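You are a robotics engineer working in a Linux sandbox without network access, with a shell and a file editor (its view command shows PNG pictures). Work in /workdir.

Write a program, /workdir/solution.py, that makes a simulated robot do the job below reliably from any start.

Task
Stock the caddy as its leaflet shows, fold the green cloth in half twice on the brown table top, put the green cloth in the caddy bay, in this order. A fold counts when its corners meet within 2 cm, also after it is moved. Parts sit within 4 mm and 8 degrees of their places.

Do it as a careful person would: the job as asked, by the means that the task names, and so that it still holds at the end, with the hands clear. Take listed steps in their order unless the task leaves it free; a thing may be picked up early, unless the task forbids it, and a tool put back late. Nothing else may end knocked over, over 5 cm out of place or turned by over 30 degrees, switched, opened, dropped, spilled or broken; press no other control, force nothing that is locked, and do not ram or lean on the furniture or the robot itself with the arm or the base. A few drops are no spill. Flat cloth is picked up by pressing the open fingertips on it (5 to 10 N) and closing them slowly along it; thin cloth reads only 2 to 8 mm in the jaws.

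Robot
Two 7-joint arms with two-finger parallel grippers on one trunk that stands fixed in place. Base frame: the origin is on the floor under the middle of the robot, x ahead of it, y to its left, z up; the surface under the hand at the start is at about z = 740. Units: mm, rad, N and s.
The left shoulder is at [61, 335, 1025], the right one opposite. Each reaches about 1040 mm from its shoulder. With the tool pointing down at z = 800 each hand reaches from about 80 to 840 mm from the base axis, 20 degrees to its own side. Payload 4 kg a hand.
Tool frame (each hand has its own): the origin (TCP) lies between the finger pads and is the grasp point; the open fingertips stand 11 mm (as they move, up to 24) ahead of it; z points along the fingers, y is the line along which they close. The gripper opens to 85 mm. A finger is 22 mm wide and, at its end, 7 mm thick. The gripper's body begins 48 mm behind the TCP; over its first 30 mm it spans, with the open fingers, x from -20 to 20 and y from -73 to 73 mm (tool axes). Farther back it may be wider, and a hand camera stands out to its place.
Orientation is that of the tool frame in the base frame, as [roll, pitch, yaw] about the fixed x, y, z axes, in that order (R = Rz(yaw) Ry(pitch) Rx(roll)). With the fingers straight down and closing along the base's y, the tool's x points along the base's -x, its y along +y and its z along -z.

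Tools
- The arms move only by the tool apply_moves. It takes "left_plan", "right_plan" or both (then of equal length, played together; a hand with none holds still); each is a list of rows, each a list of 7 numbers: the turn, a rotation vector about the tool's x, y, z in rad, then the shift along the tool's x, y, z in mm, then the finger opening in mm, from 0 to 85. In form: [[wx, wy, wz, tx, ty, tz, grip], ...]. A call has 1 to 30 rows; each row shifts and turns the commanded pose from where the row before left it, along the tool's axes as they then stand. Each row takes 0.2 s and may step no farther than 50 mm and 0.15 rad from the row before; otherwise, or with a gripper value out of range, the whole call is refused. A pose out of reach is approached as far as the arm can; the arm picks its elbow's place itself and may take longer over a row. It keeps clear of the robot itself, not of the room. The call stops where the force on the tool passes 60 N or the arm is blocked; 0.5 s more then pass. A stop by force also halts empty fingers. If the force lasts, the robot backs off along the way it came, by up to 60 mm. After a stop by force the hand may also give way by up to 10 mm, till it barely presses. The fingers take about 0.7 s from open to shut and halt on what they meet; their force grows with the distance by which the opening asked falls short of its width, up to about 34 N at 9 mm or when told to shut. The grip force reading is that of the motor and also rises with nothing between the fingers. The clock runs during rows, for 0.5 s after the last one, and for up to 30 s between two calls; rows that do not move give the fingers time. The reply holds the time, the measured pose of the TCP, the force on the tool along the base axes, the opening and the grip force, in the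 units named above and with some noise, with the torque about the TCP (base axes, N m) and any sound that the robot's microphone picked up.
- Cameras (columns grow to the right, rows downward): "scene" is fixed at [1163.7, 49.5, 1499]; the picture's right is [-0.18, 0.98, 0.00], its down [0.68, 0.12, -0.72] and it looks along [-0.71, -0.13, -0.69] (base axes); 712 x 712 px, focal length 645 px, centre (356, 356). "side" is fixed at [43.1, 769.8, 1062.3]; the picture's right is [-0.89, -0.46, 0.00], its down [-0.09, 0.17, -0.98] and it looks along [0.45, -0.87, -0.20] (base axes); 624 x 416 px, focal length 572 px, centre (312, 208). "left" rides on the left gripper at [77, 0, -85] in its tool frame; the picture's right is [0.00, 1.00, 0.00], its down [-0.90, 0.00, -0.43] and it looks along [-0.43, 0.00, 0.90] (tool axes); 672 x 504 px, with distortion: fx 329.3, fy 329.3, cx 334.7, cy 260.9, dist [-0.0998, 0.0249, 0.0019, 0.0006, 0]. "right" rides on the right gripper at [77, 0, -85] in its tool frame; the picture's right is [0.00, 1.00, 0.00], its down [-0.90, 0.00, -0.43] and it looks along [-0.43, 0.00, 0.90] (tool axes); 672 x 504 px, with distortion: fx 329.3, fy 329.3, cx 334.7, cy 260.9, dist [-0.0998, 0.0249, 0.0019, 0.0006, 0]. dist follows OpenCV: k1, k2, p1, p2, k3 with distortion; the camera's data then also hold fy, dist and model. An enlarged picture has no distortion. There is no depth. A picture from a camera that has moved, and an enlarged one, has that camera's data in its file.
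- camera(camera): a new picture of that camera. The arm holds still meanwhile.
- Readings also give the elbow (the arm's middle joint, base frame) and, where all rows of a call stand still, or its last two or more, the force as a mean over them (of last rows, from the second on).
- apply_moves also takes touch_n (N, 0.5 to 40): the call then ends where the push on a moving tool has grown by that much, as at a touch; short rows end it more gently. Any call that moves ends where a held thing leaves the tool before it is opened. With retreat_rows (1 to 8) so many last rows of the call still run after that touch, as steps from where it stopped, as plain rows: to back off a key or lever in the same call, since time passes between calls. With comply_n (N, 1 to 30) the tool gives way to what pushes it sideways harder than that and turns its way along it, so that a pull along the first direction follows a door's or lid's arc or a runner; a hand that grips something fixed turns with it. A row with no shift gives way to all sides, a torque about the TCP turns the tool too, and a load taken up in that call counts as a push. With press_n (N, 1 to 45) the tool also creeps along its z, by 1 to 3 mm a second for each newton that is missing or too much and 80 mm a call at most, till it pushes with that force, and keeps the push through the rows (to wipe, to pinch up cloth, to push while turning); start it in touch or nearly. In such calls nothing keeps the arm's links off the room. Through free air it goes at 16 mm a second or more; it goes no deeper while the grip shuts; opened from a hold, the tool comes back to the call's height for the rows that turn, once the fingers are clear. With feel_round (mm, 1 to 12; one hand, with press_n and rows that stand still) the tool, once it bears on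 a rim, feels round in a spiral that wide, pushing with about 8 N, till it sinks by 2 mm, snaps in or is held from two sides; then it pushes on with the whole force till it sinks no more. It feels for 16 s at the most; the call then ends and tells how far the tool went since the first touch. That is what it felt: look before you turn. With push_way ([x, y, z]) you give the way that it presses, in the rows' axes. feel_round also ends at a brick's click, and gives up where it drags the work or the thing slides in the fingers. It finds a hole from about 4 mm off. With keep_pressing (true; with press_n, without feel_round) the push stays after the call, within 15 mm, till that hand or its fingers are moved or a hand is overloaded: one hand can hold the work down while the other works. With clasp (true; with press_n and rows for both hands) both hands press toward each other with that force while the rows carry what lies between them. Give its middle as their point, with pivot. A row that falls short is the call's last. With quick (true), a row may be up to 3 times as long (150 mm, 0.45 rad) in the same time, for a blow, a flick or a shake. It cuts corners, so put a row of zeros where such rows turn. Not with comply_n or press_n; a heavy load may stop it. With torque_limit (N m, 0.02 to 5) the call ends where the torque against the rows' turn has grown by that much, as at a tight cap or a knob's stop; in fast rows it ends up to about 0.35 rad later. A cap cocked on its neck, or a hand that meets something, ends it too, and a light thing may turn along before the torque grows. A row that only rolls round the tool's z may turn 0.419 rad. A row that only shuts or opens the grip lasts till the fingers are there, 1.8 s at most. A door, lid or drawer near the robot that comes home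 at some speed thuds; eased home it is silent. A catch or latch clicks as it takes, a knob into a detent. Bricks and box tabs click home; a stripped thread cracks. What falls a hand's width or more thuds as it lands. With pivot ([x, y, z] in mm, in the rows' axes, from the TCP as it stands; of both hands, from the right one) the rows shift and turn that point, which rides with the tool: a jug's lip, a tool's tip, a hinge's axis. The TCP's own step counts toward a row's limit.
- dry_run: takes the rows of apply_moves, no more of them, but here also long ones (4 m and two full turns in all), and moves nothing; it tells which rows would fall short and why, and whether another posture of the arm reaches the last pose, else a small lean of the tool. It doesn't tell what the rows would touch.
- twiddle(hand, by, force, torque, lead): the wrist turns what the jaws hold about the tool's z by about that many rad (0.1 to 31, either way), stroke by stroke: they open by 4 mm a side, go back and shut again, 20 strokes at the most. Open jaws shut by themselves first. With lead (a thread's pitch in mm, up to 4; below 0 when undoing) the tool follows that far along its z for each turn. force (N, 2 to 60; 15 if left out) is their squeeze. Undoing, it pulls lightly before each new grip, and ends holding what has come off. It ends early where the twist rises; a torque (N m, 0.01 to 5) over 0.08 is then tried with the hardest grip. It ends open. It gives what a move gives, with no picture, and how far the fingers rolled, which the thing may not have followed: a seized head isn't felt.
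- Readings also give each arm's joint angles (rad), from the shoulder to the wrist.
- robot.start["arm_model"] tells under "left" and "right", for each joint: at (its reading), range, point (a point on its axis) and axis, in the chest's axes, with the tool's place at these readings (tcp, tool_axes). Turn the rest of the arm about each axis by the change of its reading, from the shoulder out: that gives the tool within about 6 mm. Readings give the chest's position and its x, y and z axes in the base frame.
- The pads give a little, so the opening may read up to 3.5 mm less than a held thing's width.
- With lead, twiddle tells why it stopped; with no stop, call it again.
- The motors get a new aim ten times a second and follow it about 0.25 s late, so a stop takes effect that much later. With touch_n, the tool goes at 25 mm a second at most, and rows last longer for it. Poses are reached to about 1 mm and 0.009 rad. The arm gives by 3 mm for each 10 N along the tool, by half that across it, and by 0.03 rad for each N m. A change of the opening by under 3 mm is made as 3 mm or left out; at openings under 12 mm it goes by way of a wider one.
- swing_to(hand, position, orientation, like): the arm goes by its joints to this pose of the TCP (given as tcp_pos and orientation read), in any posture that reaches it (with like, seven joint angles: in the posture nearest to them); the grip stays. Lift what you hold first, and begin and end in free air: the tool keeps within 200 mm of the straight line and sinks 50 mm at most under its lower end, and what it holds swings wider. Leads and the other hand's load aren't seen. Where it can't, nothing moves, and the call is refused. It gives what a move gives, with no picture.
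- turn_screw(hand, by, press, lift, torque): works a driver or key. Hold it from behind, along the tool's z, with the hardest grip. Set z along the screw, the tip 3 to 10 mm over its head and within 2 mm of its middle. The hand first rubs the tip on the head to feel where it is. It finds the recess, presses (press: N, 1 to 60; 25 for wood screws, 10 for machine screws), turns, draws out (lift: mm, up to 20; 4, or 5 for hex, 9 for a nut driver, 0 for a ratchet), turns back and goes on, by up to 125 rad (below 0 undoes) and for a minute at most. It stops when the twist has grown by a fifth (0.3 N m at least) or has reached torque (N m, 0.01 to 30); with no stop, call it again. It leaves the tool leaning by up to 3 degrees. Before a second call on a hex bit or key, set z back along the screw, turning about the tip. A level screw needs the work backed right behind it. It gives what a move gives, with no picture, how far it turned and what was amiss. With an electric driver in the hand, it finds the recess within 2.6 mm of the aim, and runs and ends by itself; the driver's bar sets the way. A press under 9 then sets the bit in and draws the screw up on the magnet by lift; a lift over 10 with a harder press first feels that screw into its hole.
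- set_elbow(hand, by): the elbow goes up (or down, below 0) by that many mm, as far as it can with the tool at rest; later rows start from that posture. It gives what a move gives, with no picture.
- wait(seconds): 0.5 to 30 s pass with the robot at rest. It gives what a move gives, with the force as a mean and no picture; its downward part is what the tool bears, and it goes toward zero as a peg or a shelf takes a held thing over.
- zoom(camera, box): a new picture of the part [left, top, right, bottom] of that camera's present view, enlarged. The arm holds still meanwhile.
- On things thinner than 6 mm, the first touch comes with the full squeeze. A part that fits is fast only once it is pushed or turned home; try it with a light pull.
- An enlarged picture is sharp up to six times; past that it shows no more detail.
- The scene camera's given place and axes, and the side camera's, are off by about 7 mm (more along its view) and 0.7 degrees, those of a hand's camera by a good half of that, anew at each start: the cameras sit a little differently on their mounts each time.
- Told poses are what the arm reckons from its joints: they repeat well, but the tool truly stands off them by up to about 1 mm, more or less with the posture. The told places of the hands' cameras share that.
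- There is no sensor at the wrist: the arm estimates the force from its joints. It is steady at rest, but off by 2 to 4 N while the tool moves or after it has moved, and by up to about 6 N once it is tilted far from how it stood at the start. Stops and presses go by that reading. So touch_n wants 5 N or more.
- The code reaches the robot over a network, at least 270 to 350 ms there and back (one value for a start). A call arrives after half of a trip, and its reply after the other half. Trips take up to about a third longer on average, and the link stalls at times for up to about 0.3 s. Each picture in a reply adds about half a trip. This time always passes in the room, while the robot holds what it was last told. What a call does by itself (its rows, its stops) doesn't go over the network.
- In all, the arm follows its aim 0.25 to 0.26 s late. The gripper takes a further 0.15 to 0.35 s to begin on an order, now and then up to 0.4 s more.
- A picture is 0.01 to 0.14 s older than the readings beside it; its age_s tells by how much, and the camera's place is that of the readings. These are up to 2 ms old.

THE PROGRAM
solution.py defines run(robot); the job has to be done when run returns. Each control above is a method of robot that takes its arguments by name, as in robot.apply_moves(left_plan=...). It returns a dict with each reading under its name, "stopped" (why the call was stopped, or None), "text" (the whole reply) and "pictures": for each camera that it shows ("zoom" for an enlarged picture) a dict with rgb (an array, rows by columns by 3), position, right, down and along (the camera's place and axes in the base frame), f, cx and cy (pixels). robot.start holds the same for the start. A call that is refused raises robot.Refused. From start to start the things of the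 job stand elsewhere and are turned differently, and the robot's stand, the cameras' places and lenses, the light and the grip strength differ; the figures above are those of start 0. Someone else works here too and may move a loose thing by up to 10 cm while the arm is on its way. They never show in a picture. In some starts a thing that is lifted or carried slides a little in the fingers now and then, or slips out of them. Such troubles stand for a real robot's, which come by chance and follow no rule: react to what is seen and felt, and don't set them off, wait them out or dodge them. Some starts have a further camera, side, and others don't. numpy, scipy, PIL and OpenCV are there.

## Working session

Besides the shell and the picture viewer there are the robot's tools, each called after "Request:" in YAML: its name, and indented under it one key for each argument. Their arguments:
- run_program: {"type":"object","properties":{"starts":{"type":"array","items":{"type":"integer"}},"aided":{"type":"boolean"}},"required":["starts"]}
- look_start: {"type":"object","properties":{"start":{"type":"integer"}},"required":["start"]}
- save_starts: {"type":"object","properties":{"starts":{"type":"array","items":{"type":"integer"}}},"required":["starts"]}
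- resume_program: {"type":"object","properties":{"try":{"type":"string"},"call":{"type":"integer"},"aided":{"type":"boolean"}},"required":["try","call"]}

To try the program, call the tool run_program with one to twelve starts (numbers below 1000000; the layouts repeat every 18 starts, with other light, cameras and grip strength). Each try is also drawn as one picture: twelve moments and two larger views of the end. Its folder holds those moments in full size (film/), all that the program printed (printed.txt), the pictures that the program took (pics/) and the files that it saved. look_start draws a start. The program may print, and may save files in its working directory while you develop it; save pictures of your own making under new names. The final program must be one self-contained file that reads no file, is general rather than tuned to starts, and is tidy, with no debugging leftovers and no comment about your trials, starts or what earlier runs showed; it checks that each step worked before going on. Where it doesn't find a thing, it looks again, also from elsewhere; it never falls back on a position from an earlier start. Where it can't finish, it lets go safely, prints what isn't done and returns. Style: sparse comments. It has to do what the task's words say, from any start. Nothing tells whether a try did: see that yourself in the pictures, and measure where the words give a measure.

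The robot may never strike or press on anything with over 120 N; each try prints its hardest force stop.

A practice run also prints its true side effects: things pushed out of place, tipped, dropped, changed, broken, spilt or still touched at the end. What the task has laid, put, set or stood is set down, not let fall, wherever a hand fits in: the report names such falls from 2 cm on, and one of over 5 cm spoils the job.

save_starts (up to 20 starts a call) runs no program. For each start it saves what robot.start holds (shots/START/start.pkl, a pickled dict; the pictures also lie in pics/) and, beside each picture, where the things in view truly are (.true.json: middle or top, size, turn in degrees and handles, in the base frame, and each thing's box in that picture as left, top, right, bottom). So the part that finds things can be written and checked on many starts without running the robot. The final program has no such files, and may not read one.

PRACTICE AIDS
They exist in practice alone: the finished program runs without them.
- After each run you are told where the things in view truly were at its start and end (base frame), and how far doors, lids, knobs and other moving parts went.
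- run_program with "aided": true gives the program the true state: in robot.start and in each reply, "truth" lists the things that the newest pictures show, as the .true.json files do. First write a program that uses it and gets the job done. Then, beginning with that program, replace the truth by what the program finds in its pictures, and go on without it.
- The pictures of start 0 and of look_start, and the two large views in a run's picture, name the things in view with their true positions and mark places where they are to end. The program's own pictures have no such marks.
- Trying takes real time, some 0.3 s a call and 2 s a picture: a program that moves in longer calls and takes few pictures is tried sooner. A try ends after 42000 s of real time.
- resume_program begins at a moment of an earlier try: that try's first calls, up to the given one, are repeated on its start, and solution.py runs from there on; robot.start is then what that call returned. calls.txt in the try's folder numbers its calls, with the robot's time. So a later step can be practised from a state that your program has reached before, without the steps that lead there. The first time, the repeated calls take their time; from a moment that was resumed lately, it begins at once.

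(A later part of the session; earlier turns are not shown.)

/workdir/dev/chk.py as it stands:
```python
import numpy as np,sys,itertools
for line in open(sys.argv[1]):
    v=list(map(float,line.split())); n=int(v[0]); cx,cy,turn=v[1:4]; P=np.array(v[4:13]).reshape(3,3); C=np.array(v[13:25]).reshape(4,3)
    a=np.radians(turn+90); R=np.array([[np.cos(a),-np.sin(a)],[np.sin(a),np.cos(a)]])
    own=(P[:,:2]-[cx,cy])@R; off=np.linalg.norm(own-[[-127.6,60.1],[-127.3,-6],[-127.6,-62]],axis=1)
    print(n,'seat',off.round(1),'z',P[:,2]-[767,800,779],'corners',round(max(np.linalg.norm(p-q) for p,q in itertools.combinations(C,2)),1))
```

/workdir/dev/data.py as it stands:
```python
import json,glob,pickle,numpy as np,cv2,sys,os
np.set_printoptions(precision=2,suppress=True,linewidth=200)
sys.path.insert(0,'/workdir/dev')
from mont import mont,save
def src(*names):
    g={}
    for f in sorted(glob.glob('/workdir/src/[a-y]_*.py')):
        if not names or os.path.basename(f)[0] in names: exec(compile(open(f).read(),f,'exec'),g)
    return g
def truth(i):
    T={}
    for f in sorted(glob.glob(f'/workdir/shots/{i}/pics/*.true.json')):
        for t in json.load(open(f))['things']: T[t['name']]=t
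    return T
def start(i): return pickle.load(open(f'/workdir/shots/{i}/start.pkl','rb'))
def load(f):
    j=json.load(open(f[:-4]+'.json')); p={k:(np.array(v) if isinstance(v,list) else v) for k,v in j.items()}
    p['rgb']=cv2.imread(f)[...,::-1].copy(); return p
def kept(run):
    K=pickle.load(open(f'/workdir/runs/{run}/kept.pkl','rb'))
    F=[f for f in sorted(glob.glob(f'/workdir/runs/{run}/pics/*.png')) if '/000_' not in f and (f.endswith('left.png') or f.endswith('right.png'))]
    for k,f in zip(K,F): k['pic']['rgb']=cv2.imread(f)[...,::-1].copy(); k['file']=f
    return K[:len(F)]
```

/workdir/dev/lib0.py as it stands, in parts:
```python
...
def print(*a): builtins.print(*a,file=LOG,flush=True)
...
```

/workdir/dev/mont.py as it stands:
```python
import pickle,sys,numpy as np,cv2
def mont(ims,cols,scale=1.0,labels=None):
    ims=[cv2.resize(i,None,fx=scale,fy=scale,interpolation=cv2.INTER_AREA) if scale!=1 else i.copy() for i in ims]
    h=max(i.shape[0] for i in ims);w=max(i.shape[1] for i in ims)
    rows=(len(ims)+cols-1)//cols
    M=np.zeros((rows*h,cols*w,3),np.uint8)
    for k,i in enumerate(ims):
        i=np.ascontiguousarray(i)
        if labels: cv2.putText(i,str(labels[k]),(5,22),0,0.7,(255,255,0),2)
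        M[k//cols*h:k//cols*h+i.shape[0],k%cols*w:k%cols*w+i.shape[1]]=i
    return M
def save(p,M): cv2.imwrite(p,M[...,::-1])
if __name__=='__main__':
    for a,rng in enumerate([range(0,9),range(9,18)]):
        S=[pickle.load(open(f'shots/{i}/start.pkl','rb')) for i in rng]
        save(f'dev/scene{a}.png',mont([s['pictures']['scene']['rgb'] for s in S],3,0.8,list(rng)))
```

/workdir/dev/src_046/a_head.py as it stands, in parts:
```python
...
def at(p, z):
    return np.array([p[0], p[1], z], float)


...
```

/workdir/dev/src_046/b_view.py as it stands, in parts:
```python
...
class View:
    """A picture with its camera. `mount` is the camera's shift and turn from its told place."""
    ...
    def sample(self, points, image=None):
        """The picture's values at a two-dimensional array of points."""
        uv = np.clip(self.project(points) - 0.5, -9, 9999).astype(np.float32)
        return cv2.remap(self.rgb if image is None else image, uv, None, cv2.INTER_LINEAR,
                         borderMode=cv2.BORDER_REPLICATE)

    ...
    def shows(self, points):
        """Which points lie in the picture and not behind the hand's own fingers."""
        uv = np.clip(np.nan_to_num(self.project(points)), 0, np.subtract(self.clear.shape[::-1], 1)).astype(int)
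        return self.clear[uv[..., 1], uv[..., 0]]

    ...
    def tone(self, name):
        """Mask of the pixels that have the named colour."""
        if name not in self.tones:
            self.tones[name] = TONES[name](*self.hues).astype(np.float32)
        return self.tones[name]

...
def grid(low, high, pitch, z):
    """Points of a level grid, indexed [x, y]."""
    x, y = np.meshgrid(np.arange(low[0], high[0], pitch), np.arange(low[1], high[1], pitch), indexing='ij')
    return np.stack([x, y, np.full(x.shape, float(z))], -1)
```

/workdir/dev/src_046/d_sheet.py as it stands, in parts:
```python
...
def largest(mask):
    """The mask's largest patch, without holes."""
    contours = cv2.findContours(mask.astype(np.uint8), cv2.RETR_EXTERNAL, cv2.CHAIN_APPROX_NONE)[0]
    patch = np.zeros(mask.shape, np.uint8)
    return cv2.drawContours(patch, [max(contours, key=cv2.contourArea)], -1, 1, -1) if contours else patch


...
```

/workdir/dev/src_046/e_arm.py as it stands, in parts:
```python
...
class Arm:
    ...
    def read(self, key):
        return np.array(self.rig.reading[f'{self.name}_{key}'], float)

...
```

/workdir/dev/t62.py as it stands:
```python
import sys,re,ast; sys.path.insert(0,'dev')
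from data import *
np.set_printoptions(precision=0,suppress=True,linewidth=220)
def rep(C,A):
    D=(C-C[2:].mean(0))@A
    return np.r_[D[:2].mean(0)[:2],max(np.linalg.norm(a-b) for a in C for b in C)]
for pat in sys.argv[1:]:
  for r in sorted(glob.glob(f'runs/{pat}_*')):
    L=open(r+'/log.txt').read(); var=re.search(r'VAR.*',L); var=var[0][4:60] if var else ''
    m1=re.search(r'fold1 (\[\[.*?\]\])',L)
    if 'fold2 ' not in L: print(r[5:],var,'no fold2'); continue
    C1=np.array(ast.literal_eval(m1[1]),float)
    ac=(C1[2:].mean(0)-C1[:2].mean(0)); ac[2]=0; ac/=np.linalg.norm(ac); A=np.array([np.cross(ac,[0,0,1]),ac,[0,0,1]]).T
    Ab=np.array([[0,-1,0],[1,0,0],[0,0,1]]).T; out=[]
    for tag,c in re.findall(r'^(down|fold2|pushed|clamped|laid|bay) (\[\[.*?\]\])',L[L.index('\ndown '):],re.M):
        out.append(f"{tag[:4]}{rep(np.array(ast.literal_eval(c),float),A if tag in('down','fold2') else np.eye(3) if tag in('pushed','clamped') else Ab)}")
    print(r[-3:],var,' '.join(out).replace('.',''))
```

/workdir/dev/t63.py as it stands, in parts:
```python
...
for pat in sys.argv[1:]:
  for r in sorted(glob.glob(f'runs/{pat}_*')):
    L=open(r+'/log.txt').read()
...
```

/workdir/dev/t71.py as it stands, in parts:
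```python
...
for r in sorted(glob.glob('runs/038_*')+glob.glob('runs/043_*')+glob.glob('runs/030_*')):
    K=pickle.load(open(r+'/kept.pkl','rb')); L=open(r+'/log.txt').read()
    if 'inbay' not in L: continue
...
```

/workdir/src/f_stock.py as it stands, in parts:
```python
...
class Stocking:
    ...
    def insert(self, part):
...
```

View /workdir/dev/a.png

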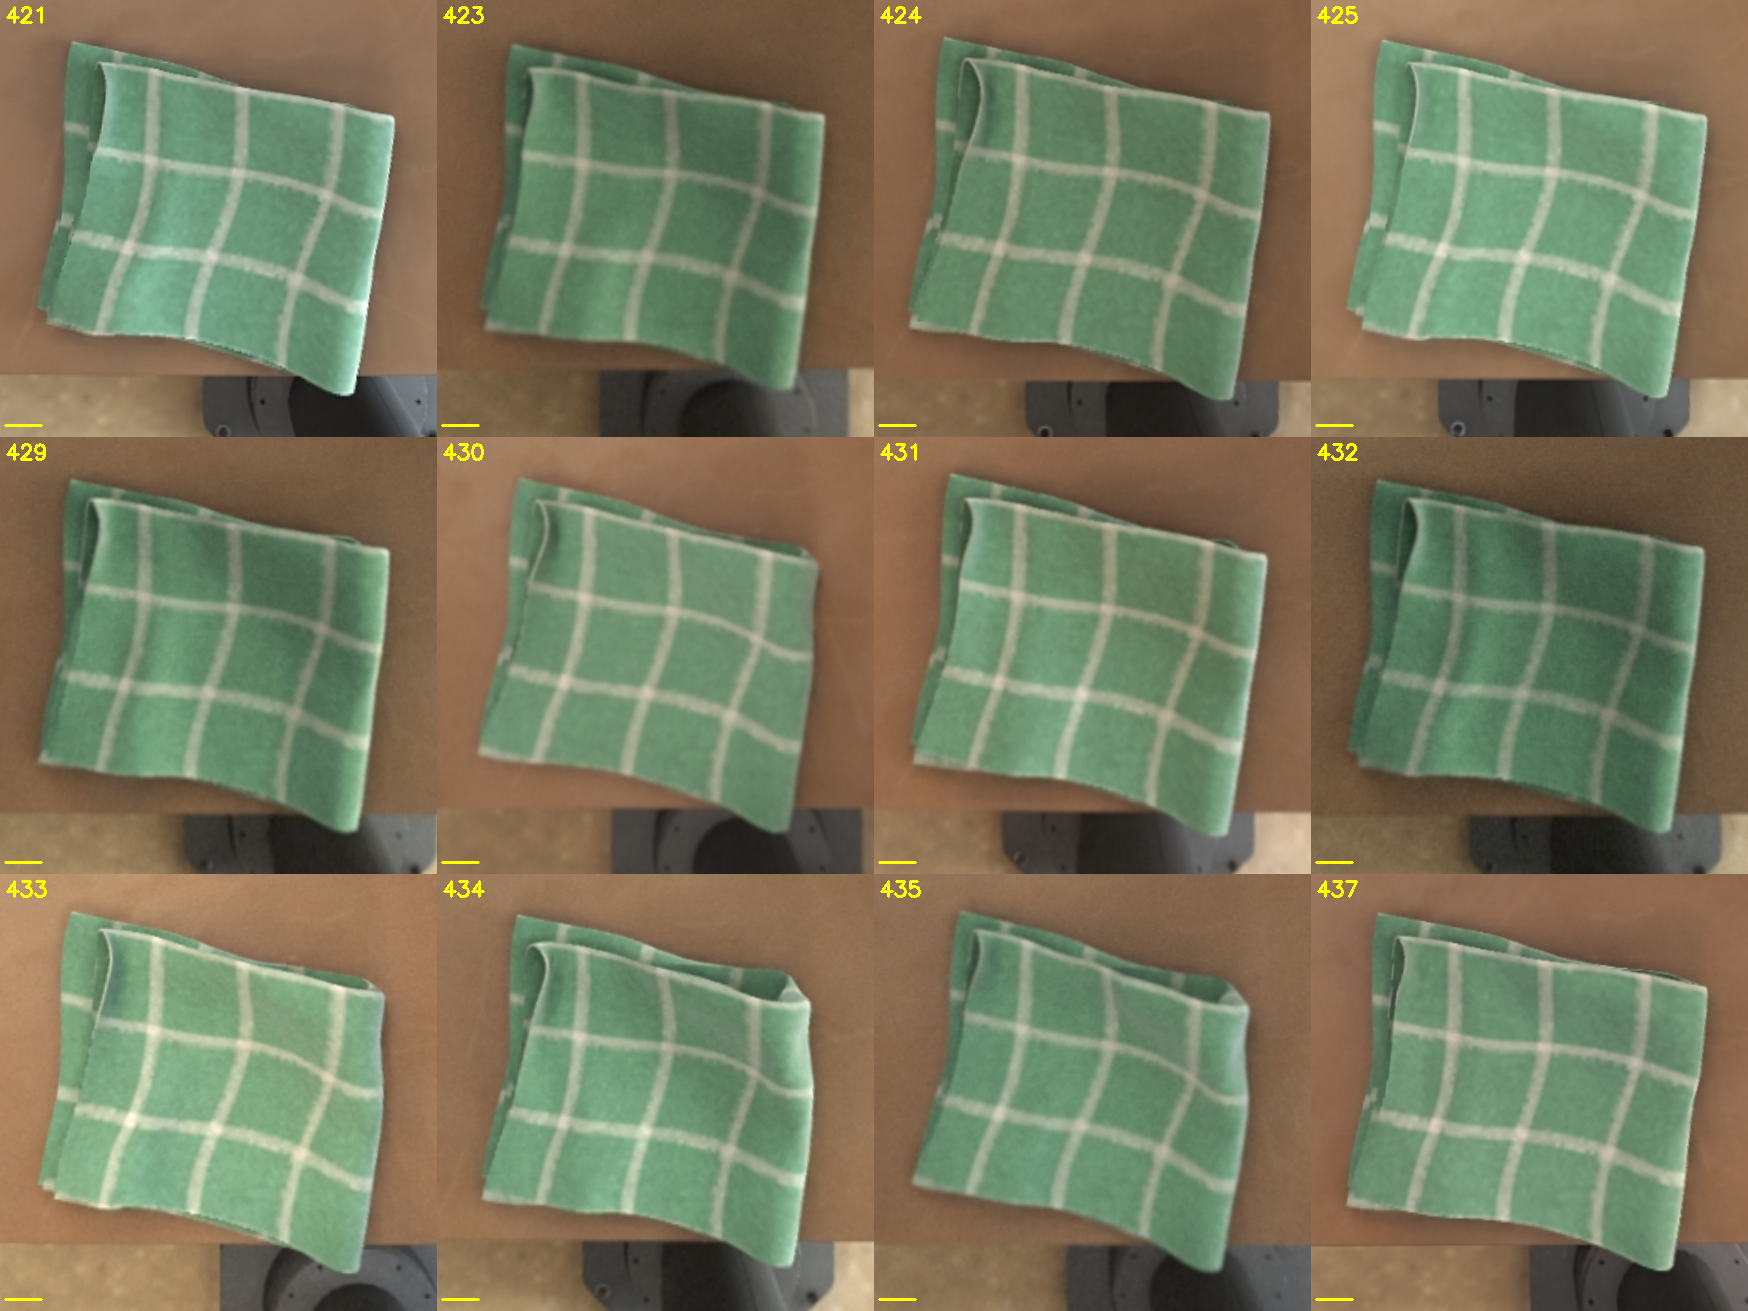

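```bash
cd /workdir; cat > dev/t73.py <<'E'
import sys; sys.path.insert(0,'dev')
from data import *
g=src(); g['note']=lambda *a:None; globals().update(g)
ims=[];lab=[]
for r in sorted(glob.glob(f'runs/{sys.argv[1]}_*')):
    f=sorted(glob.glob(r+'/pics/*right.png'))[-1]
    v=View(load(f),None,85)
    cells=grid((300,-600),(900,0),3,752); gr=largest((v.sample(cells,v.tone('green'))*v.shows(cells))>0.5); M=cells[gr>0].mean(0)
    a,b=np.meshgrid(np.arange(120,-120,-0.55),np.arange(120,-120,-0.55),indexing='ij')
    im=v.sample(at(M,752)-a[...,None]*Y+b[...,None]*X).astype(np.uint8).copy()
    cv2.line(im,(5,425),(41,425),(255,255,0),2)
    ims.append(im); lab.append(r[-3:])
save('dev/a.png',mont(ims,4,1,lab))
E
python3 dev/t73.py 046; python3 dev/t62.py 043; python3 dev/chk.py dev/r046.txt;  python3 dev/chk.py dev/r045.txt; python3 dev/chk.py dev/r044.txt
```

```text
378 0 6 5 0 down[-4 -4 30] fold[-9  3 12] push[-8  2 13] clam[-6  3 17] laid[10  8 28] bay[-5  2 11]
379 1 9 7 0.15 down[ 9  0 25] fold[ 3  4 10] push[ 1  4 12] push[-1  5 12] clam[ 4  6 13] laid[14  8 33] bay[ 9  8 14]
380 2 6 5 0.3 down[-3 -5 29] fold[-9  1 13] push[-8  2 12] clam[-7  4 16] laid[ 4 -2 20] bay[ 0  4 11]
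381 3 9 7 0 down[ 4 -1 34] fold[-4  3 11] push[-3  6 12] clam[-0  8 16] laid[ 2  4 13] bay[ 2  8 15]
382 4 6 5 0.15 down[-1 -3 31] fold[-5  6 12] push[-4  9 16] push[-4  9 16] clam[-2 10 18] laid[ 2  8 18] bay[ 1  8 15]
383 5 9 7 0.3 down[ 9 -2 27] fold[ 2  5 10] push[ 0  6 11] clam[ 2  6 12] laid[12  2 17] bay[12  6 18]
390 12 6 5 0 down[-5 -5 29] fold[-10  -1  15] push[-8  3 13] clam[-7  4 18] laid[ 4  5 19] bay[-4  3 12]
391 13 9 7 0.15 down[ 3  4 28] fold[-3 13 18] push[-2 12 18] clam[-3 14 19] laid[ 1 11 18] bay[ 4 14 20]
392 14 6 5 0.3 down[ 2 -3 27] fold[-4 -0  8] push[-3  4 10] push[-4  5 12] clam[-1  6 12] laid[ 6  3 15] bay[ 4  4 14]
393 15 9 7 0 down[ 1  5 25] fold[-2 10 15] push[-2 11 16] clam[-2 11 17] clam[-2 12 18] push[-0 12 18] push[-2 12 18] clam[-8 14 32] push[-6 12 20]
394 16 6 5 0.15 down[ 2 -5 40] fold[-3  5 11] push[-3  4 11] clam[-2  6 13] laid[ 4  4 16] bay[ 2  6 12]
395 17 9 7 0.3 down[ 2 -1 29] fold[-6  2 11] push[-1 12 19] clam[-2 14 21] laid[ 8  8 19] bay[ 6 12 22]
421 seat [0.4 2.5 1.9] z [0. 0. 0.] corners 11.1
423 seat [0.7 1.6 0.6] z [0. 0. 0.] corners 10.3
424 seat [2.1 1.1 0.5] z [0. 0. 0.] corners 10.1
425 seat [0.6 0.8 1.9] z [0. 0. 0.] corners 11.9
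429 seat [1.3 1.2 1.3] z [0. 0. 0.] corners 10.0
430 seat [1.2 1.1 1.1] z [0. 0. 0.] corners 10.2
431 seat [1.1 0.3 0.9] z [0. 0. 0.] corners 11.0
432 seat [1.2 2.1 2.6] z [0. 0. 0.] corners 11.2
433 seat [1.2 1.3 1.3] z [0. 0. 0.] corners 14.6
434 seat [0.4 0.6 1.2] z [0. 0. 0.] corners 10.5
435 seat [0.8 1.3 0.7] z [0. 0. 0.] corners 12.8
437 seat [1.2 1.8 2.1] z [0. 0. 0.] corners 9.9
414 seat [1.3 2.  2.1] z [0. 0. 0.] corners 8.8
415 seat [1.5 1.3 1.6] z [0. 0. 0.] corners 14.2
416 seat [0.8 0.9 0.7] z [0. 0. 0.] corners 12.8
417 seat [2.1 1.3 0.9] z [0. 0. 0.] corners 13.6
418 seat [2.  1.4 0.4] z [0. 0. 0.] corners 12.2
419 seat [1.2 0.6 0.4] z [0. 0. 0.] corners 12.1
420 seat [2.1 0.6 0.9] z [0. 0. 0.] corners 13.0
421 seat [0.4 0.9 1.7] z [0. 0. 0.] corners 12.2
422 seat [0.6 0.7 0.6] z [0. 0. 0.] corners 13.6
426 seat [1.4 0.6 0.6] z [0. 0. 0.] corners 15.2
427 seat [1.3 0.5 1. ] z [0. 0. 0.] corners 11.4
428 seat [1.  0.7 1.1] z [0. 0. 0.] corners 16.3
402 seat [1.4 1.7 2. ] z [0. 0. 0.] corners 18.1
403 seat [0.4 1.1 1.7] z [0. 0. 0.] corners 11.2
404 seat [0.6 1.2 1.2] z [0. 0. 0.] corners 14.3
405 seat [0.6 0.6 0.6] z [0. 0. 0.] corners 12.2
406 seat [2.  1.8 2.3] z [0. 0. 0.] corners 15.8
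407 seat [0.9 2.  0.9] z [0. 0. 0.] corners 14.2
408 seat [1.2 1.8 1.1] z [0. 0. 0.] corners 20.5
409 seat [0.4 0.7 0.4] z [0. 0. 0.] corners 13.2
410 seat [0.6 1.7 0.6] z [0. 0. 0.] corners 14.8
411 seat [1.2 2.  1.4] z [0. 0. 0.] corners 12.0
412 seat [0.9 0.6 1.2] z [0. 0. 0.] corners 14.2
413 seat [0.6 1.5 0.5] z [0. 0. 0.] corners 13.7
```

View /workdir/dev/a.png

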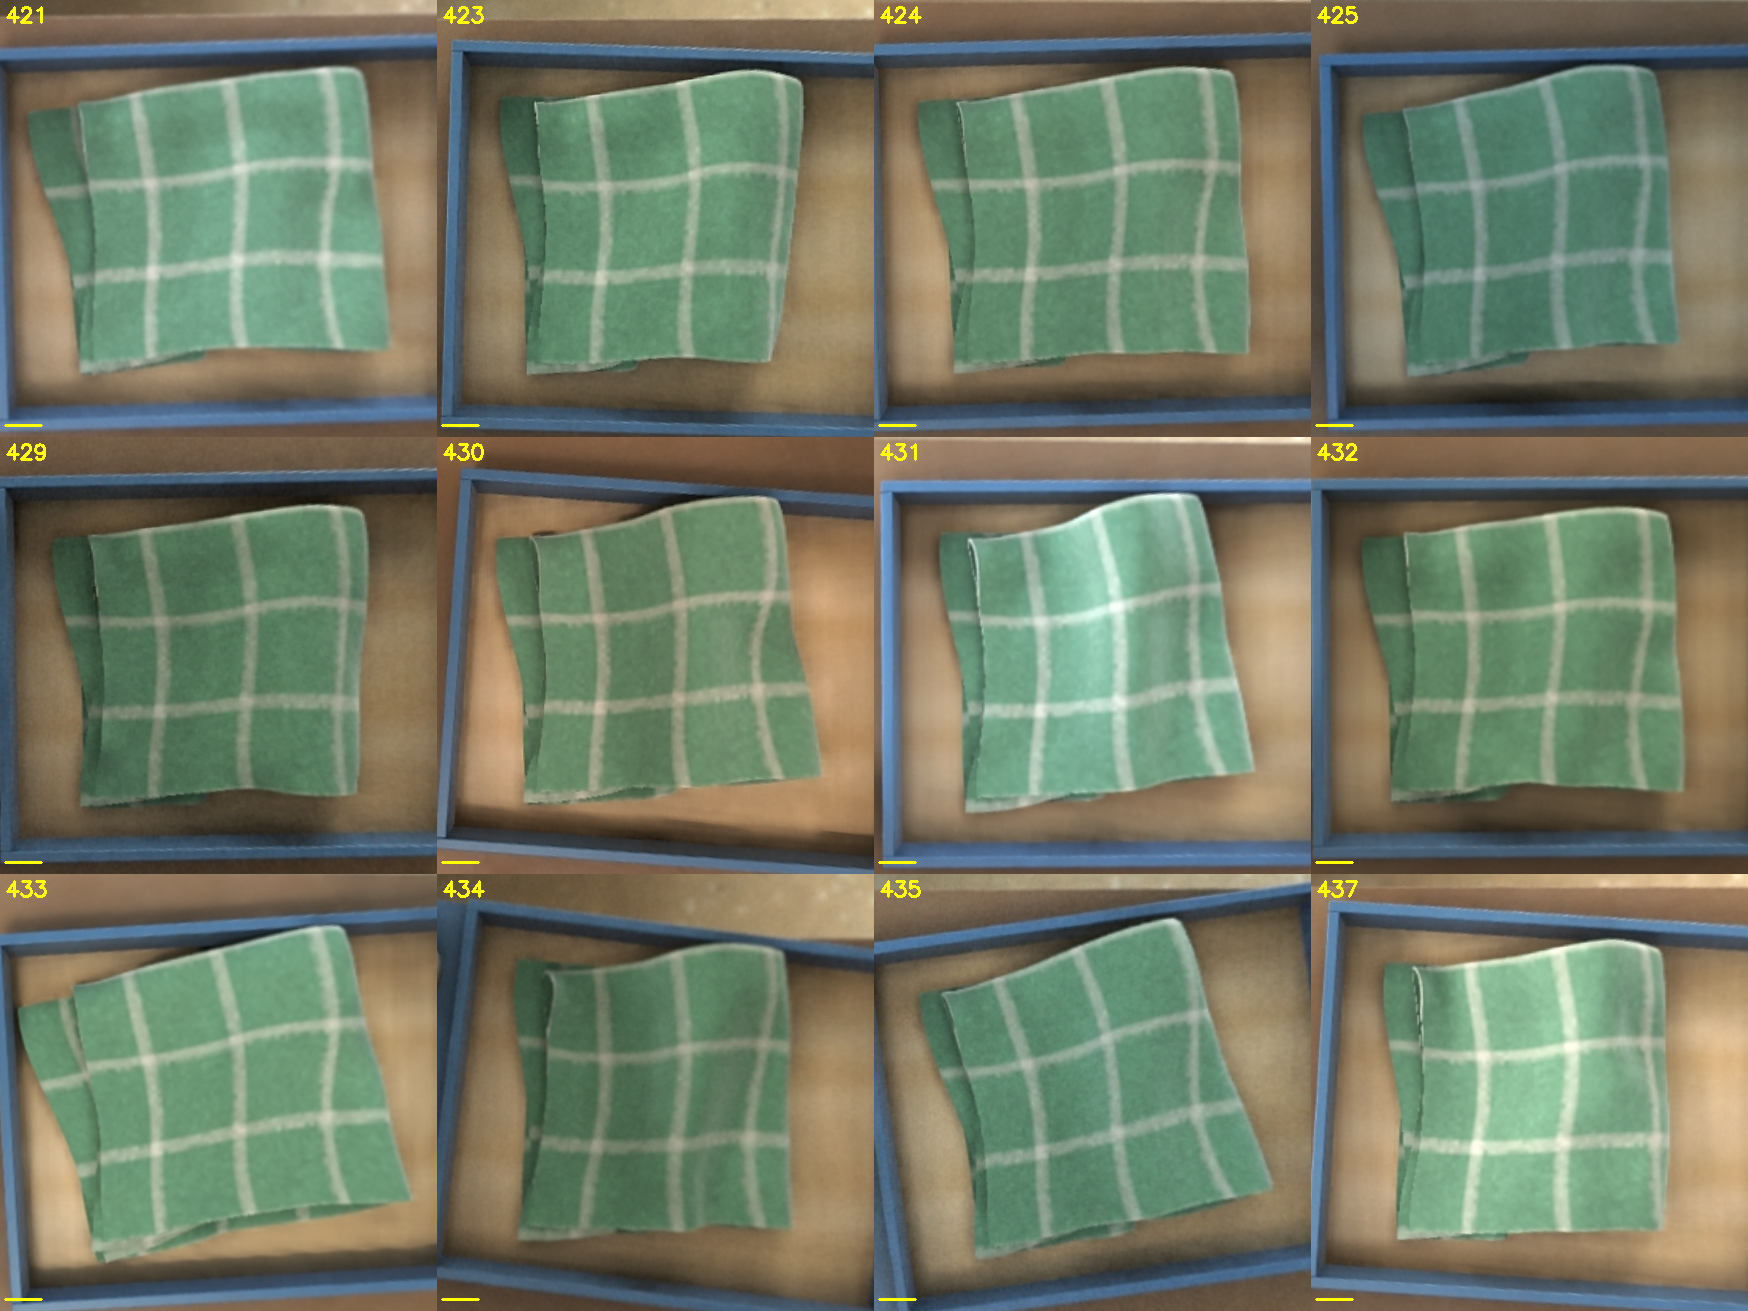

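```bash
cd /workdir; cat > dev/t74.py <<'E'
import sys,re,ast; sys.path.insert(0,'dev')
from data import *
np.set_printoptions(precision=0,suppress=True,linewidth=220)
S={}
for pat in sys.argv[1:]:
  for r in sorted(glob.glob(f'runs/{pat}_*')):
    L=open(r+'/log.txt').read()
    if '\nbay ' not in L: continue
    st=[(t,np.array(ast.literal_eval(c),float)) for t,c in re.findall(r'^(fold1|pushed|clamped|down|fold2|laid|bay) (\[\[.*?\]\])',L,re.M)]
    tags=[t for t,_ in st]; C1=st[tags.index('fold1')][1]; k=tags.index('down')
    def frame(C):
        ac=C[2:].mean(0)-C[:2].mean(0); ac[2]=0; ac/=np.linalg.norm(ac); return np.array([np.cross(ac,[0,0,1]),ac,[0,0,1]]).T
    A=frame(C1); pre=st[k-2][1]; A2=frame(pre); cl=st[k-1][1]
    row={'fold1':np.r_[((C1[1]-C1[0])@A)[:2],((C1[2]-C1[3])@A)[:2]],'pre':np.r_[((pre[1]-pre[0])@A2)[:2],((pre[2]-pre[3])@A2)[:2]],'clamp':np.r_[((cl[1]-cl[0])@A2)[:2],((cl[2]-cl[3])@A2)[:2]]}
    f2=st[tags.index('fold2')][1]; row['fold2']=((f2[:3]-f2[3])@A2)[:,:2].ravel()
    b=st[-1][1]; row['bay']=((b[:3]-b[3])@np.array([[0,-1,0],[1,0,0],[0,0,1]]).T)[:,:2].ravel()
    print(r[5:],*[f'{k}{v}' for k,v in row.items()])
    for k,v in row.items(): S.setdefault(k,[]).append(v)
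np.set_printoptions(precision=1)
for k,v in S.items(): print(k,np.mean(v,0),np.std(v,0))
E
python3 dev/t74.py 043 038; cat > dev/t75.py <<'E'
import numpy as np, itertools
from scipy.optimize import minimize
C=np.array([[386,-67],[691,-67],[699,298],[394,298.]]); M=np.array([[538.5,-56.2],[546.5,311]])
def refl(P,p,a):
    d=np.array([np.cos(a),np.sin(a)]); Q=P-p; return p+2*np.outer(Q@d,d)-Q
def gaps(x):
    o1,f,o2,t=x; p=C.mean(0); a=np.arctan2(365,8)
    D=C.copy(); D[1:3]=refl(C[1:3],p+[o1,0],a+f/100)
    E=D.copy(); E[:2]=refl(D[:2],p+[0,o2],a-np.pi/2+t/100); m=refl(M[:1],p+[0,o2],a-np.pi/2+t/100)[0]
    return max(np.linalg.norm(a-b) for a,b in itertools.combinations(E,2)),np.linalg.norm(m-M[1])
print(gaps([0,0,0,0]))
for w in (0,3,6):
    b=min((minimize(lambda x:max(gaps(x)[0]+w,gaps(x)[1]),np.random.randn(4)*2,method='Nelder-Mead') for _ in range(20)),key=lambda r:r.fun); print(w,b.x.round(2),np.round(gaps(b.x),1))
E
python3 dev/t75.py
```

```text
043_start378 fold1[ 3. 10.  2.  6.] pre[ 3. 10.  2.  6.] clamp[4. 9. 2. 6.] fold2[-9.  8. -6.  4.  2.  5.] bay[-9.  6. -1.  4.  0.  6.]
043_start379 fold1[2. 6. 2. 3.] pre[2. 6. 2. 3.] clamp[2. 6. 2. 3.] fold2[4. 9. 5. 3. 2. 3.] bay[ 5. 13. 11.  5. -2.  1.]
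043_start380 fold1[3. 9. 2. 6.] pre[3. 9. 2. 6.] clamp[ 2. 10.  2.  6.] fold2[-10.   7.  -5.   2.   3.   7.] bay[ 3. 11.  1.  1.  4.  5.]
043_start381 fold1[4. 9. 2. 6.] pre[4. 9. 2. 6.] clamp[3. 9. 2. 6.] fold2[-6.  9.  0.  4.  2.  6.] bay[-3. 15.  4.  7. -2.  6.]
043_start382 fold1[ 3. 10.  3.  7.] pre[ 3. 10.  3.  7.] clamp[3. 9. 3. 7.] fold2[-5. 11. -1.  6.  3.  6.] bay[-3. 15.  1.  6. -4.  4.]
043_start383 fold1[4. 8. 1. 6.] pre[4. 8. 1. 6.] clamp[4. 8. 1. 6.] fold2[-1. 10.  5.  6.  1.  6.] bay[14. 11. 11.  3.  0.  3.]
043_start390 fold1[4. 9. 2. 5.] pre[4. 9. 2. 5.] clamp[4. 8. 2. 5.] fold2[-12.   2.  -6.   1.   3.   6.] bay[-8.  9. -2.  2. -1.  5.]
043_start391 fold1[4. 9. 2. 6.] pre[4. 9. 2. 6.] clamp[4. 8. 2. 6.] fold2[-3. 18.  1. 13.  3.  6.] bay[ 1. 20.  6. 12.  0.  5.]
043_start392 fold1[3. 9. 2. 6.] pre[3. 9. 2. 6.] clamp[3. 9. 2. 6.] fold2[-5.  4. -1.  1.  2.  5.] bay[ 7. 12.  5.  1.  4.  4.]
043_start394 fold1[4. 8. 1. 7.] pre[4. 8. 1. 7.] clamp[5. 8. 1. 7.] fold2[-6.  9.  0.  6.  1.  6.] bay[-3. 12.  4.  6. -2.  5.]
043_start395 fold1[5. 8. 1. 6.] pre[5. 8. 1. 6.] clamp[4. 7. 1. 6.] fold2[-9.  5. -1.  5.  2.  6.] bay[ 6. 21.  5.  9. -1.  6.]
038_start330 fold1[5. 9. 3. 7.] pre[5. 9. 3. 7.] clamp[4. 8. 2. 6.] fold2[-10.   1.  -3.  -0.   3.   7.] bay[-7.  8.  3.  4. -1.  6.]
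038_start331 fold1[4. 8. 2. 6.] pre[4. 8. 2. 6.] clamp[4. 8. 2. 6.] fold2[-10.  -8.  -4.  -8.   3.   7.] bay[-4.  2.  3. -4. -1.  7.]
038_start332 fold1[5. 9. 3. 7.] pre[5. 9. 3. 7.] clamp[4. 8. 3. 6.] fold2[-6. -3. -1. -5.  3.  7.] bay[ 1.  7.  7.  2. -2.  8.]
038_start333 fold1[4. 8. 1. 5.] pre[4. 8. 1. 5.] clamp[3. 8. 1. 5.] fold2[ -6.  -7.  -1. -11.   2.   5.] bay[ 2. -1.  7. -9. -1.  7.]
038_start334 fold1[4. 9. 2. 6.] pre[4. 9. 2. 6.] clamp[3. 9. 2. 6.] fold2[-6.  0. -1. -3.  2.  5.] bay[-2.  8.  4.  0. -2.  6.]
038_start335 fold1[ 3. 10.  3.  7.] pre[ 3. 10.  3.  7.] clamp[4. 9. 3. 7.] fold2[-9. -6. -4. -6.  3.  7.] bay[-4.  3.  6. -2. -5.  4.]
038_start336 fold1[4. 9. 2. 5.] pre[4. 9. 2. 5.] clamp[3. 8. 2. 5.] fold2[-10.   4.  -6.   3.   2.   6.] bay[-8.  4. -1.  1.  0.  8.]
038_start338 fold1[ 3. 10.  2.  6.] pre[ 3. 10.  2.  6.] clamp[2. 9. 2. 6.] fold2[-5.  1. -2. -3.  2.  6.] bay[ 0.  6.  5. -1. -3.  3.]
038_start339 fold1[4. 9. 2. 5.] pre[4. 9. 2. 5.] clamp[4. 8. 2. 5.] fold2[-8. -0. -2. -2.  2.  5.] bay[-5.  0.  2. -6.  0.  6.]
038_start340 fold1[4. 9. 1. 7.] pre[4. 9. 1. 7.] clamp[4. 8. 1. 7.] fold2[-11.  -5.  -4.  -5.   2.   7.] bay[-5.  6.  2.  0. -2.  6.]
038_start341 fold1[4. 9. 3. 7.] pre[4. 9. 3. 7.] clamp[3. 8. 3. 7.] fold2[-5. -3.  0. -3.  3.  7.] bay[ 1. 10.  8.  2. -1.  6.]
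fold1 [3.6 8.6 2.  6.2] [0.6 0.8 0.7 0.8]
pre [3.6 8.6 2.  6.2] [0.6 0.8 0.7 0.8]
clamp [3.3 8.  2.  6.1] [0.8 0.7 0.7 0.8]
fold2 [-6.7  3.1 -1.7  0.3  2.4  6. ] [3.6 6.5 3.  5.5 0.6 0.8]
bay [-1.   9.   4.1  2.  -1.   5.3] [5.5 5.7 3.4 4.7 2.  1.6]
(np.float64(6.683326396952377), np.float64(23.79433424869936))
0 [-2.97  1.32  5.41  1.48] [14.1 14.1]
3 [-3.23  0.51  4.58  1.46] [12.6 15.6]
6 [-2.14  0.32  3.73  1.41] [11.1 17.1]
```

```bash
cd /workdir; cat src/e_arm.py; sed -n 1,200p src/a_head.py; tail -30 runs/046_start432/calls.txt | cut -c1-200
```

```text
# ---------------------------------------------------------------- the arms

DOWN = np.diag([-1.0, 1.0, -1.0])
LEVEL = np.zeros(3)
CRUISE = 895.0


def attitude(yaw, lean=LEVEL):
    """Tool axes: fingers down, turned by yaw, then tipped so that the hand's body leans along `lean` (rad)."""
    return rotation(np.cross(Z, lean)) @ rotation(yaw * Z) @ DOWN


def yaw_and_lean(axes):
    flat = at(-axes[:, 2], 0)
    lean = flat / max(np.linalg.norm(flat), 1e-9) * np.arctan2(np.linalg.norm(flat), -axes[2, 2])
    return angle_of((rotation(-np.cross(Z, lean)) @ axes @ DOWN)[:, 0]), lean


class Arm:
    """One arm. A pose is [x, y, z, yaw, lean (3), grip]; waypoints are dicts that change some of it."""
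    WRIST, NEAREST, REACH = 310.0, 270.0, 716.0

    def __init__(self, rig, name):
        self.rig, self.name = rig, name
        self.model = rig.robot.start['arm_model'][name]
        self.chest = np.array(rig.reading['chest position'], float)
        self.shoulder = self.joints(self.model['at'])[2][1] + self.chest
        self.home = np.array([380, np.sign(self.shoulder[1]) * 480, 1020])
        self.mount, self.grip = np.zeros(6), 85.0

    def read(self, key):
        return np.array(self.rig.reading[f'{self.name}_{key}'], float)

    @property
    def position(self):
        return self.read('tcp_pos')

    @property
    def axes(self):
        return Rotation.from_euler('xyz', self.read('orientation')).as_matrix()

    @property
    def width(self):
        return float(self.read('grip_width'))

    def to_wrist(self, position, lean=LEVEL):
        return position - self.WRIST * attitude(0, lean)[:, 2] - self.shoulder

    def roll(self, position, yaw, lean=LEVEL):
        """The yaw counted from the arm's own plane. The last joint cannot pass 0."""
        return (yaw - angle_of(self.to_wrist(position, lean))) % (2 * np.pi)

    def reaches(self, position, yaw, lean=LEVEL):
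        return (self.NEAREST < np.linalg.norm(self.to_wrist(position, lean)) < self.REACH
                and 0.5 < self.roll(position, yaw, lean) < 2 * np.pi - 0.5)

    def pulled_in(self, position, lean=LEVEL):
        """The nearest place at this height that is well within reach."""
        wrist = self.to_wrist(position, lean)
        room = np.sqrt((self.REACH - 10) ** 2 - wrist[2] ** 2)
        return position - unit(at(wrist, 0)) * max(0, np.hypot(*wrist[:2]) - room)

    def pose(self):
        yaw, lean = yaw_and_lean(self.axes)
        return self.changed(np.r_[self.position, yaw, lean, self.grip], dict(yaw=yaw))

    def changed(self, pose, waypoint):
        """A `yaw` is reached the way round that the last joint allows, `axes` the shortest way."""
        yaw, lean, grip = waypoint.get('yaw', pose[3]), waypoint.get('lean', pose[4:7]), waypoint.get('grip', pose[7])
        if 'axes' in waypoint:
            yaw, lean = yaw_and_lean(waypoint['axes'])
        position = np.array(waypoint.get('to', pose[:3]), float) + waypoint.get('by', 0)
        if 'tip' in waypoint:
            position = waypoint['tip'] - attitude(yaw, lean)[:, 2] * tip_reach(grip)
        position[2] = waypoint.get('z', position[2])
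        if 'yaw' in waypoint:
            return np.r_[position, angle_of(self.to_wrist(position, lean)) + self.roll(position, yaw, lean), lean, grip]
        return np.r_[position, pose[3] + wrap(yaw - pose[3]), lean, grip]

    def go(self, *waypoints, **options):
        return self.rig.go({self: waypoints}, **options)

    def joints(self, angles):
        """Tool place and axes, and the joints' points and axes, from the chest."""
        turn, shift, points, axes = np.eye(3), np.zeros(3), [], []
        for point, axis, change in zip(self.model['point'], self.model['axis'], np.subtract(angles, self.model['at'])):
            point, axis = np.array(point), unit(np.array(axis))
            points.append(turn @ point + shift)
            axes.append(turn @ axis)
            step = rotation(axis * change)
            shift, turn = turn @ (point - step @ point) + shift, turn @ step
        return (turn @ self.model['tcp'] + shift, turn @ np.array(self.model['tool_axes']).T,
                np.array(points), np.array(axes))

    def swing(self, position):
        """Goes there with the elbow straight up, the posture that `roll` and `reaches` reckon with."""
        goal = attitude(np.pi + np.sign(self.read('joint angles')[6]) * np.pi / 2)
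        angles = np.array([np.sign(self.model['axis'][0][2]) * angle_of(self.to_wrist(position)), 0.7, 0, 1.4, 0, 1, 0])
        for _ in range(80):
            tcp, tool, points, axes = self.joints(angles)
            miss = np.r_[(position - self.chest - tcp) / 300, Rotation.from_matrix(goal @ tool.T).as_rotvec()]
            jacobian = np.r_[np.cross(axes, tcp - points).T / 300, axes.T] * [1, 1, 0, 1, 1, 1, 1]
            step = jacobian.T @ np.linalg.solve(jacobian @ jacobian.T + 1e-3 * np.eye(6), miss)
            angles += step / max(1, abs(step).max() / 0.4)
        self.rig.call('swing_to', hand=self.name, position=position.tolist(), like=wrap(angles).tolist(),
                      orientation=Rotation.from_matrix(goal).as_euler('xyz').tolist())

    def look(self):
        picture = self.rig.robot.camera(camera=self.name)['pictures'][self.name]
        keep(self, picture)  #dev
        return View(picture, self.mount, self.width)

    def vantage(self, target, yaw, height):
        """Where the TCP goes for the camera to see the target from that high, clear of the fingers."""
        return self.pulled_in(at(target, TABLE + height - 85) + heading(yaw) * (77 - 0.2 * height))

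    def fly(self, position, yaw, lean=LEVEL, **more):
        """Goes there over everything that stands on the table."""
        here, height = self.pose(), max(position[2], CRUISE)
        self.go(dict(to=self.pulled_in(at(here, max(here[2], CRUISE)), here[4:7])),
                dict(to=self.pulled_in(at(position, height), lean), yaw=yaw, lean=lean, **more), dict(to=position))

    def look_at(self, target, yaw, height):
        position = self.vantage(target, yaw, height)
        roll = self.roll(position, yaw)
        self.fly(position, yaw + np.clip(roll, 0.55, 2 * np.pi - 0.55) - roll)
        return self.look()

    def park(self):
        self.fly(self.home, np.pi, grip=85)

    def withdraw(self):
        """Lowers what the hand still holds until it is borne, lets go, backs off and parks."""
        if self.width > self.grip + 1.2 and self.position[2] > 800:
            self.go(dict(z=TABLE + 30), touch_n=8, step=10)
        if self.position[2] < CRUISE:
            lean = self.pose()[4:7]
            self.rig.play({self: [[0] * 6 + [min(self.width + 25, 85)]] * 4})
            with suppress(Mishap):
                self.go(dict(by=-40 * self.axes[:, 2], lean=0.8 * lean), dict(by=60 * Z, lean=0.6 * lean), step=20)
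        if np.linalg.norm(self.position - self.home) > 20:
            self.park()


class Rig:
    def __init__(self, robot):
        self.robot, self.reading = robot, robot.start
        self.left, self.right = Arm(self, 'left'), Arm(self, 'right')

    def start_views(self):
        mounts = {arm.name: arm.mount for arm in (self.left, self.right)}
        return [View(picture, mounts.get(name), 85 if name in mounts else None)
                for name, picture in self.robot.start['pictures'].items()]

    def fixed_views(self):
        """New pictures of the cameras that stand in the room."""
        return [View(self.robot.camera(camera=name)['pictures'][name])
                for name in self.robot.start['pictures'] if name not in HANDS]

    def withdraw(self):
        self.left.withdraw()
        self.right.withdraw()

    def call(self, control, **arguments):
        try:
            self.reading = getattr(self.robot, control)(**arguments)
        except self.robot.Refused as refusal:
            raise Failed(f'{control} was refused: {refusal}') from None
        if self.reading['stopped']: note('STOP', self.reading['stopped'])  #dev
        return self.reading['stopped']

    def play(self, plans, **options):
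        for arm, rows in plans.items():
            arm.grip = rows[-1][6]
        return self.call('apply_moves', **{f'{arm.name}_plan': np.array(rows, float).tolist()
                                           for arm, rows in plans.items()}, **options)

    def go(self, paths, step=45, turn=0.14, rest=0, **options):
        """Moves the arms together through their waypoints. With touch_n, tells whether a touch ended it."""
        poses = {arm: [arm.pose()] for arm in paths}
        for waypoints in zip(*paths.values()):
            legs = {arm: (poses[arm][-1], arm.changed(poses[arm][-1], w)) for arm, w in zip(paths, waypoints)}
            count = int(max(max(np.linalg.norm((b - a)[:3]) / step, np.linalg.norm((b - a)[3:7]) / turn)
                            for a, b in legs.values())) + 1
            for arm, (a, b) in legs.items():
                poses[arm] += [np.r_[p[:7], b[7]] for p in np.linspace(a, b, count + 1)[1:]]
        rows = {}
        for arm, path in poses.items():
            path += path[-1:] * rest
            frames = [attitude(p[3], p[4:7]) for p in path]
            rows[arm] = [[*Rotation.from_matrix(f.T @ g).as_rotvec(), *f.T @ (q - p)[:3], q[7]]
                         for p, q, f, g in zip(path, path[1:], frames, frames[1:])]
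        for first in range(0, len(path) - 1, 30):
            stopped = self.play({arm: rows[arm][first:first + 30] for arm in rows}, **options)
            if stopped and 'touch_n' in options:
                return True
            if stopped:
                raise Mishap(f'a move was stopped: {stopped}')
            for arm, path in poses.items():
                goal = path[min(first + 30, len(path) - 1)]
                turned = Rotation.from_matrix(arm.axes.T @ attitude(goal[3], goal[4:7])).magnitude()
                if np.linalg.norm(arm.position - goal[:3]) > 15 or turned > 0.1:
                    note('SHORT', goal, self.reading['text'])  #dev
                    raise Mishap(f'the {arm.name} hand fell short of a pose')
        return False


"""Stocks the caddy, folds the green cloth twice and lays it in the caddy's bay."""
from contextlib import suppress
from functools import partial
from itertools import product

import cv2
import numpy as np
from scipy.ndimage import maximum_filter1d
from scipy.optimize import least_squares
from scipy.spatial.transform import Rotation

X, Y, Z = np.eye(3)
TABLE = 740.0
HANDS = ('left', 'right')


class Failed(Exception):
    """The job cannot go on."""


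class Mishap(Failed):
    """A step went wrong, and may be tried again."""


def at(p, z):
    return np.array([p[0], p[1], z], float)


def unit(v):
    return v / np.linalg.norm(v)


def dist(p, q):
    return float(np.hypot(p[0] - q[0], p[1] - q[1]))


def heading(angle):
    return np.array([np.cos(angle), np.sin(angle), 0.0])


def angle_of(v):
    return float(np.arctan2(v[1], v[0]))


def wrap(angle, period=2 * np.pi):
    return (angle + period / 2) % period - period / 2


def rotation(vector):
    return cv2.Rodrigues(np.array(vector, float))[0]


def ring(n):
    a = np.arange(n) * 2 * np.pi / n
    return np.c_[np.cos(a), np.sin(a), 0 * a]


def tip_reach(grip):
    """How far the fingertips stand ahead of the TCP at this opening."""
    return float(np.interp(grip, [0, 15, 30, 40, 50, 55, 71, 85], [24, 23.9, 23.3, 22.1, 20.6, 19.8, 15.8, 11]))


103 234.6 s apply_moves
104 234.9 s camera
105 236.9 s apply_moves
106 237.3 s camera
107 239.8 s apply_moves
108 241.4 s apply_moves
109 242.9 s apply_moves
110 245.6 s apply_moves
111 246.8 s apply_moves
112 248.5 s apply_moves
113 250.3 s apply_moves
114 250.8 s camera
115 254.4 s apply_moves
116 258.8 s apply_moves
117 259.2 s camera
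118 263.2 s apply_moves
119 264.7 s apply_moves
120 269.6 s apply_moves
121 272.9 s apply_moves
122 275.4 s apply_moves
123 280.2 s apply_moves
124 284.1 s apply_moves
125 284.5 s camera
126 291.3 s apply_moves
127 293.2 s apply_moves
128 295.8 s apply_moves
129 298.0 s apply_moves
130 300.8 s apply_moves
131 301.2 s camera
132 305.1 s apply_moves
```

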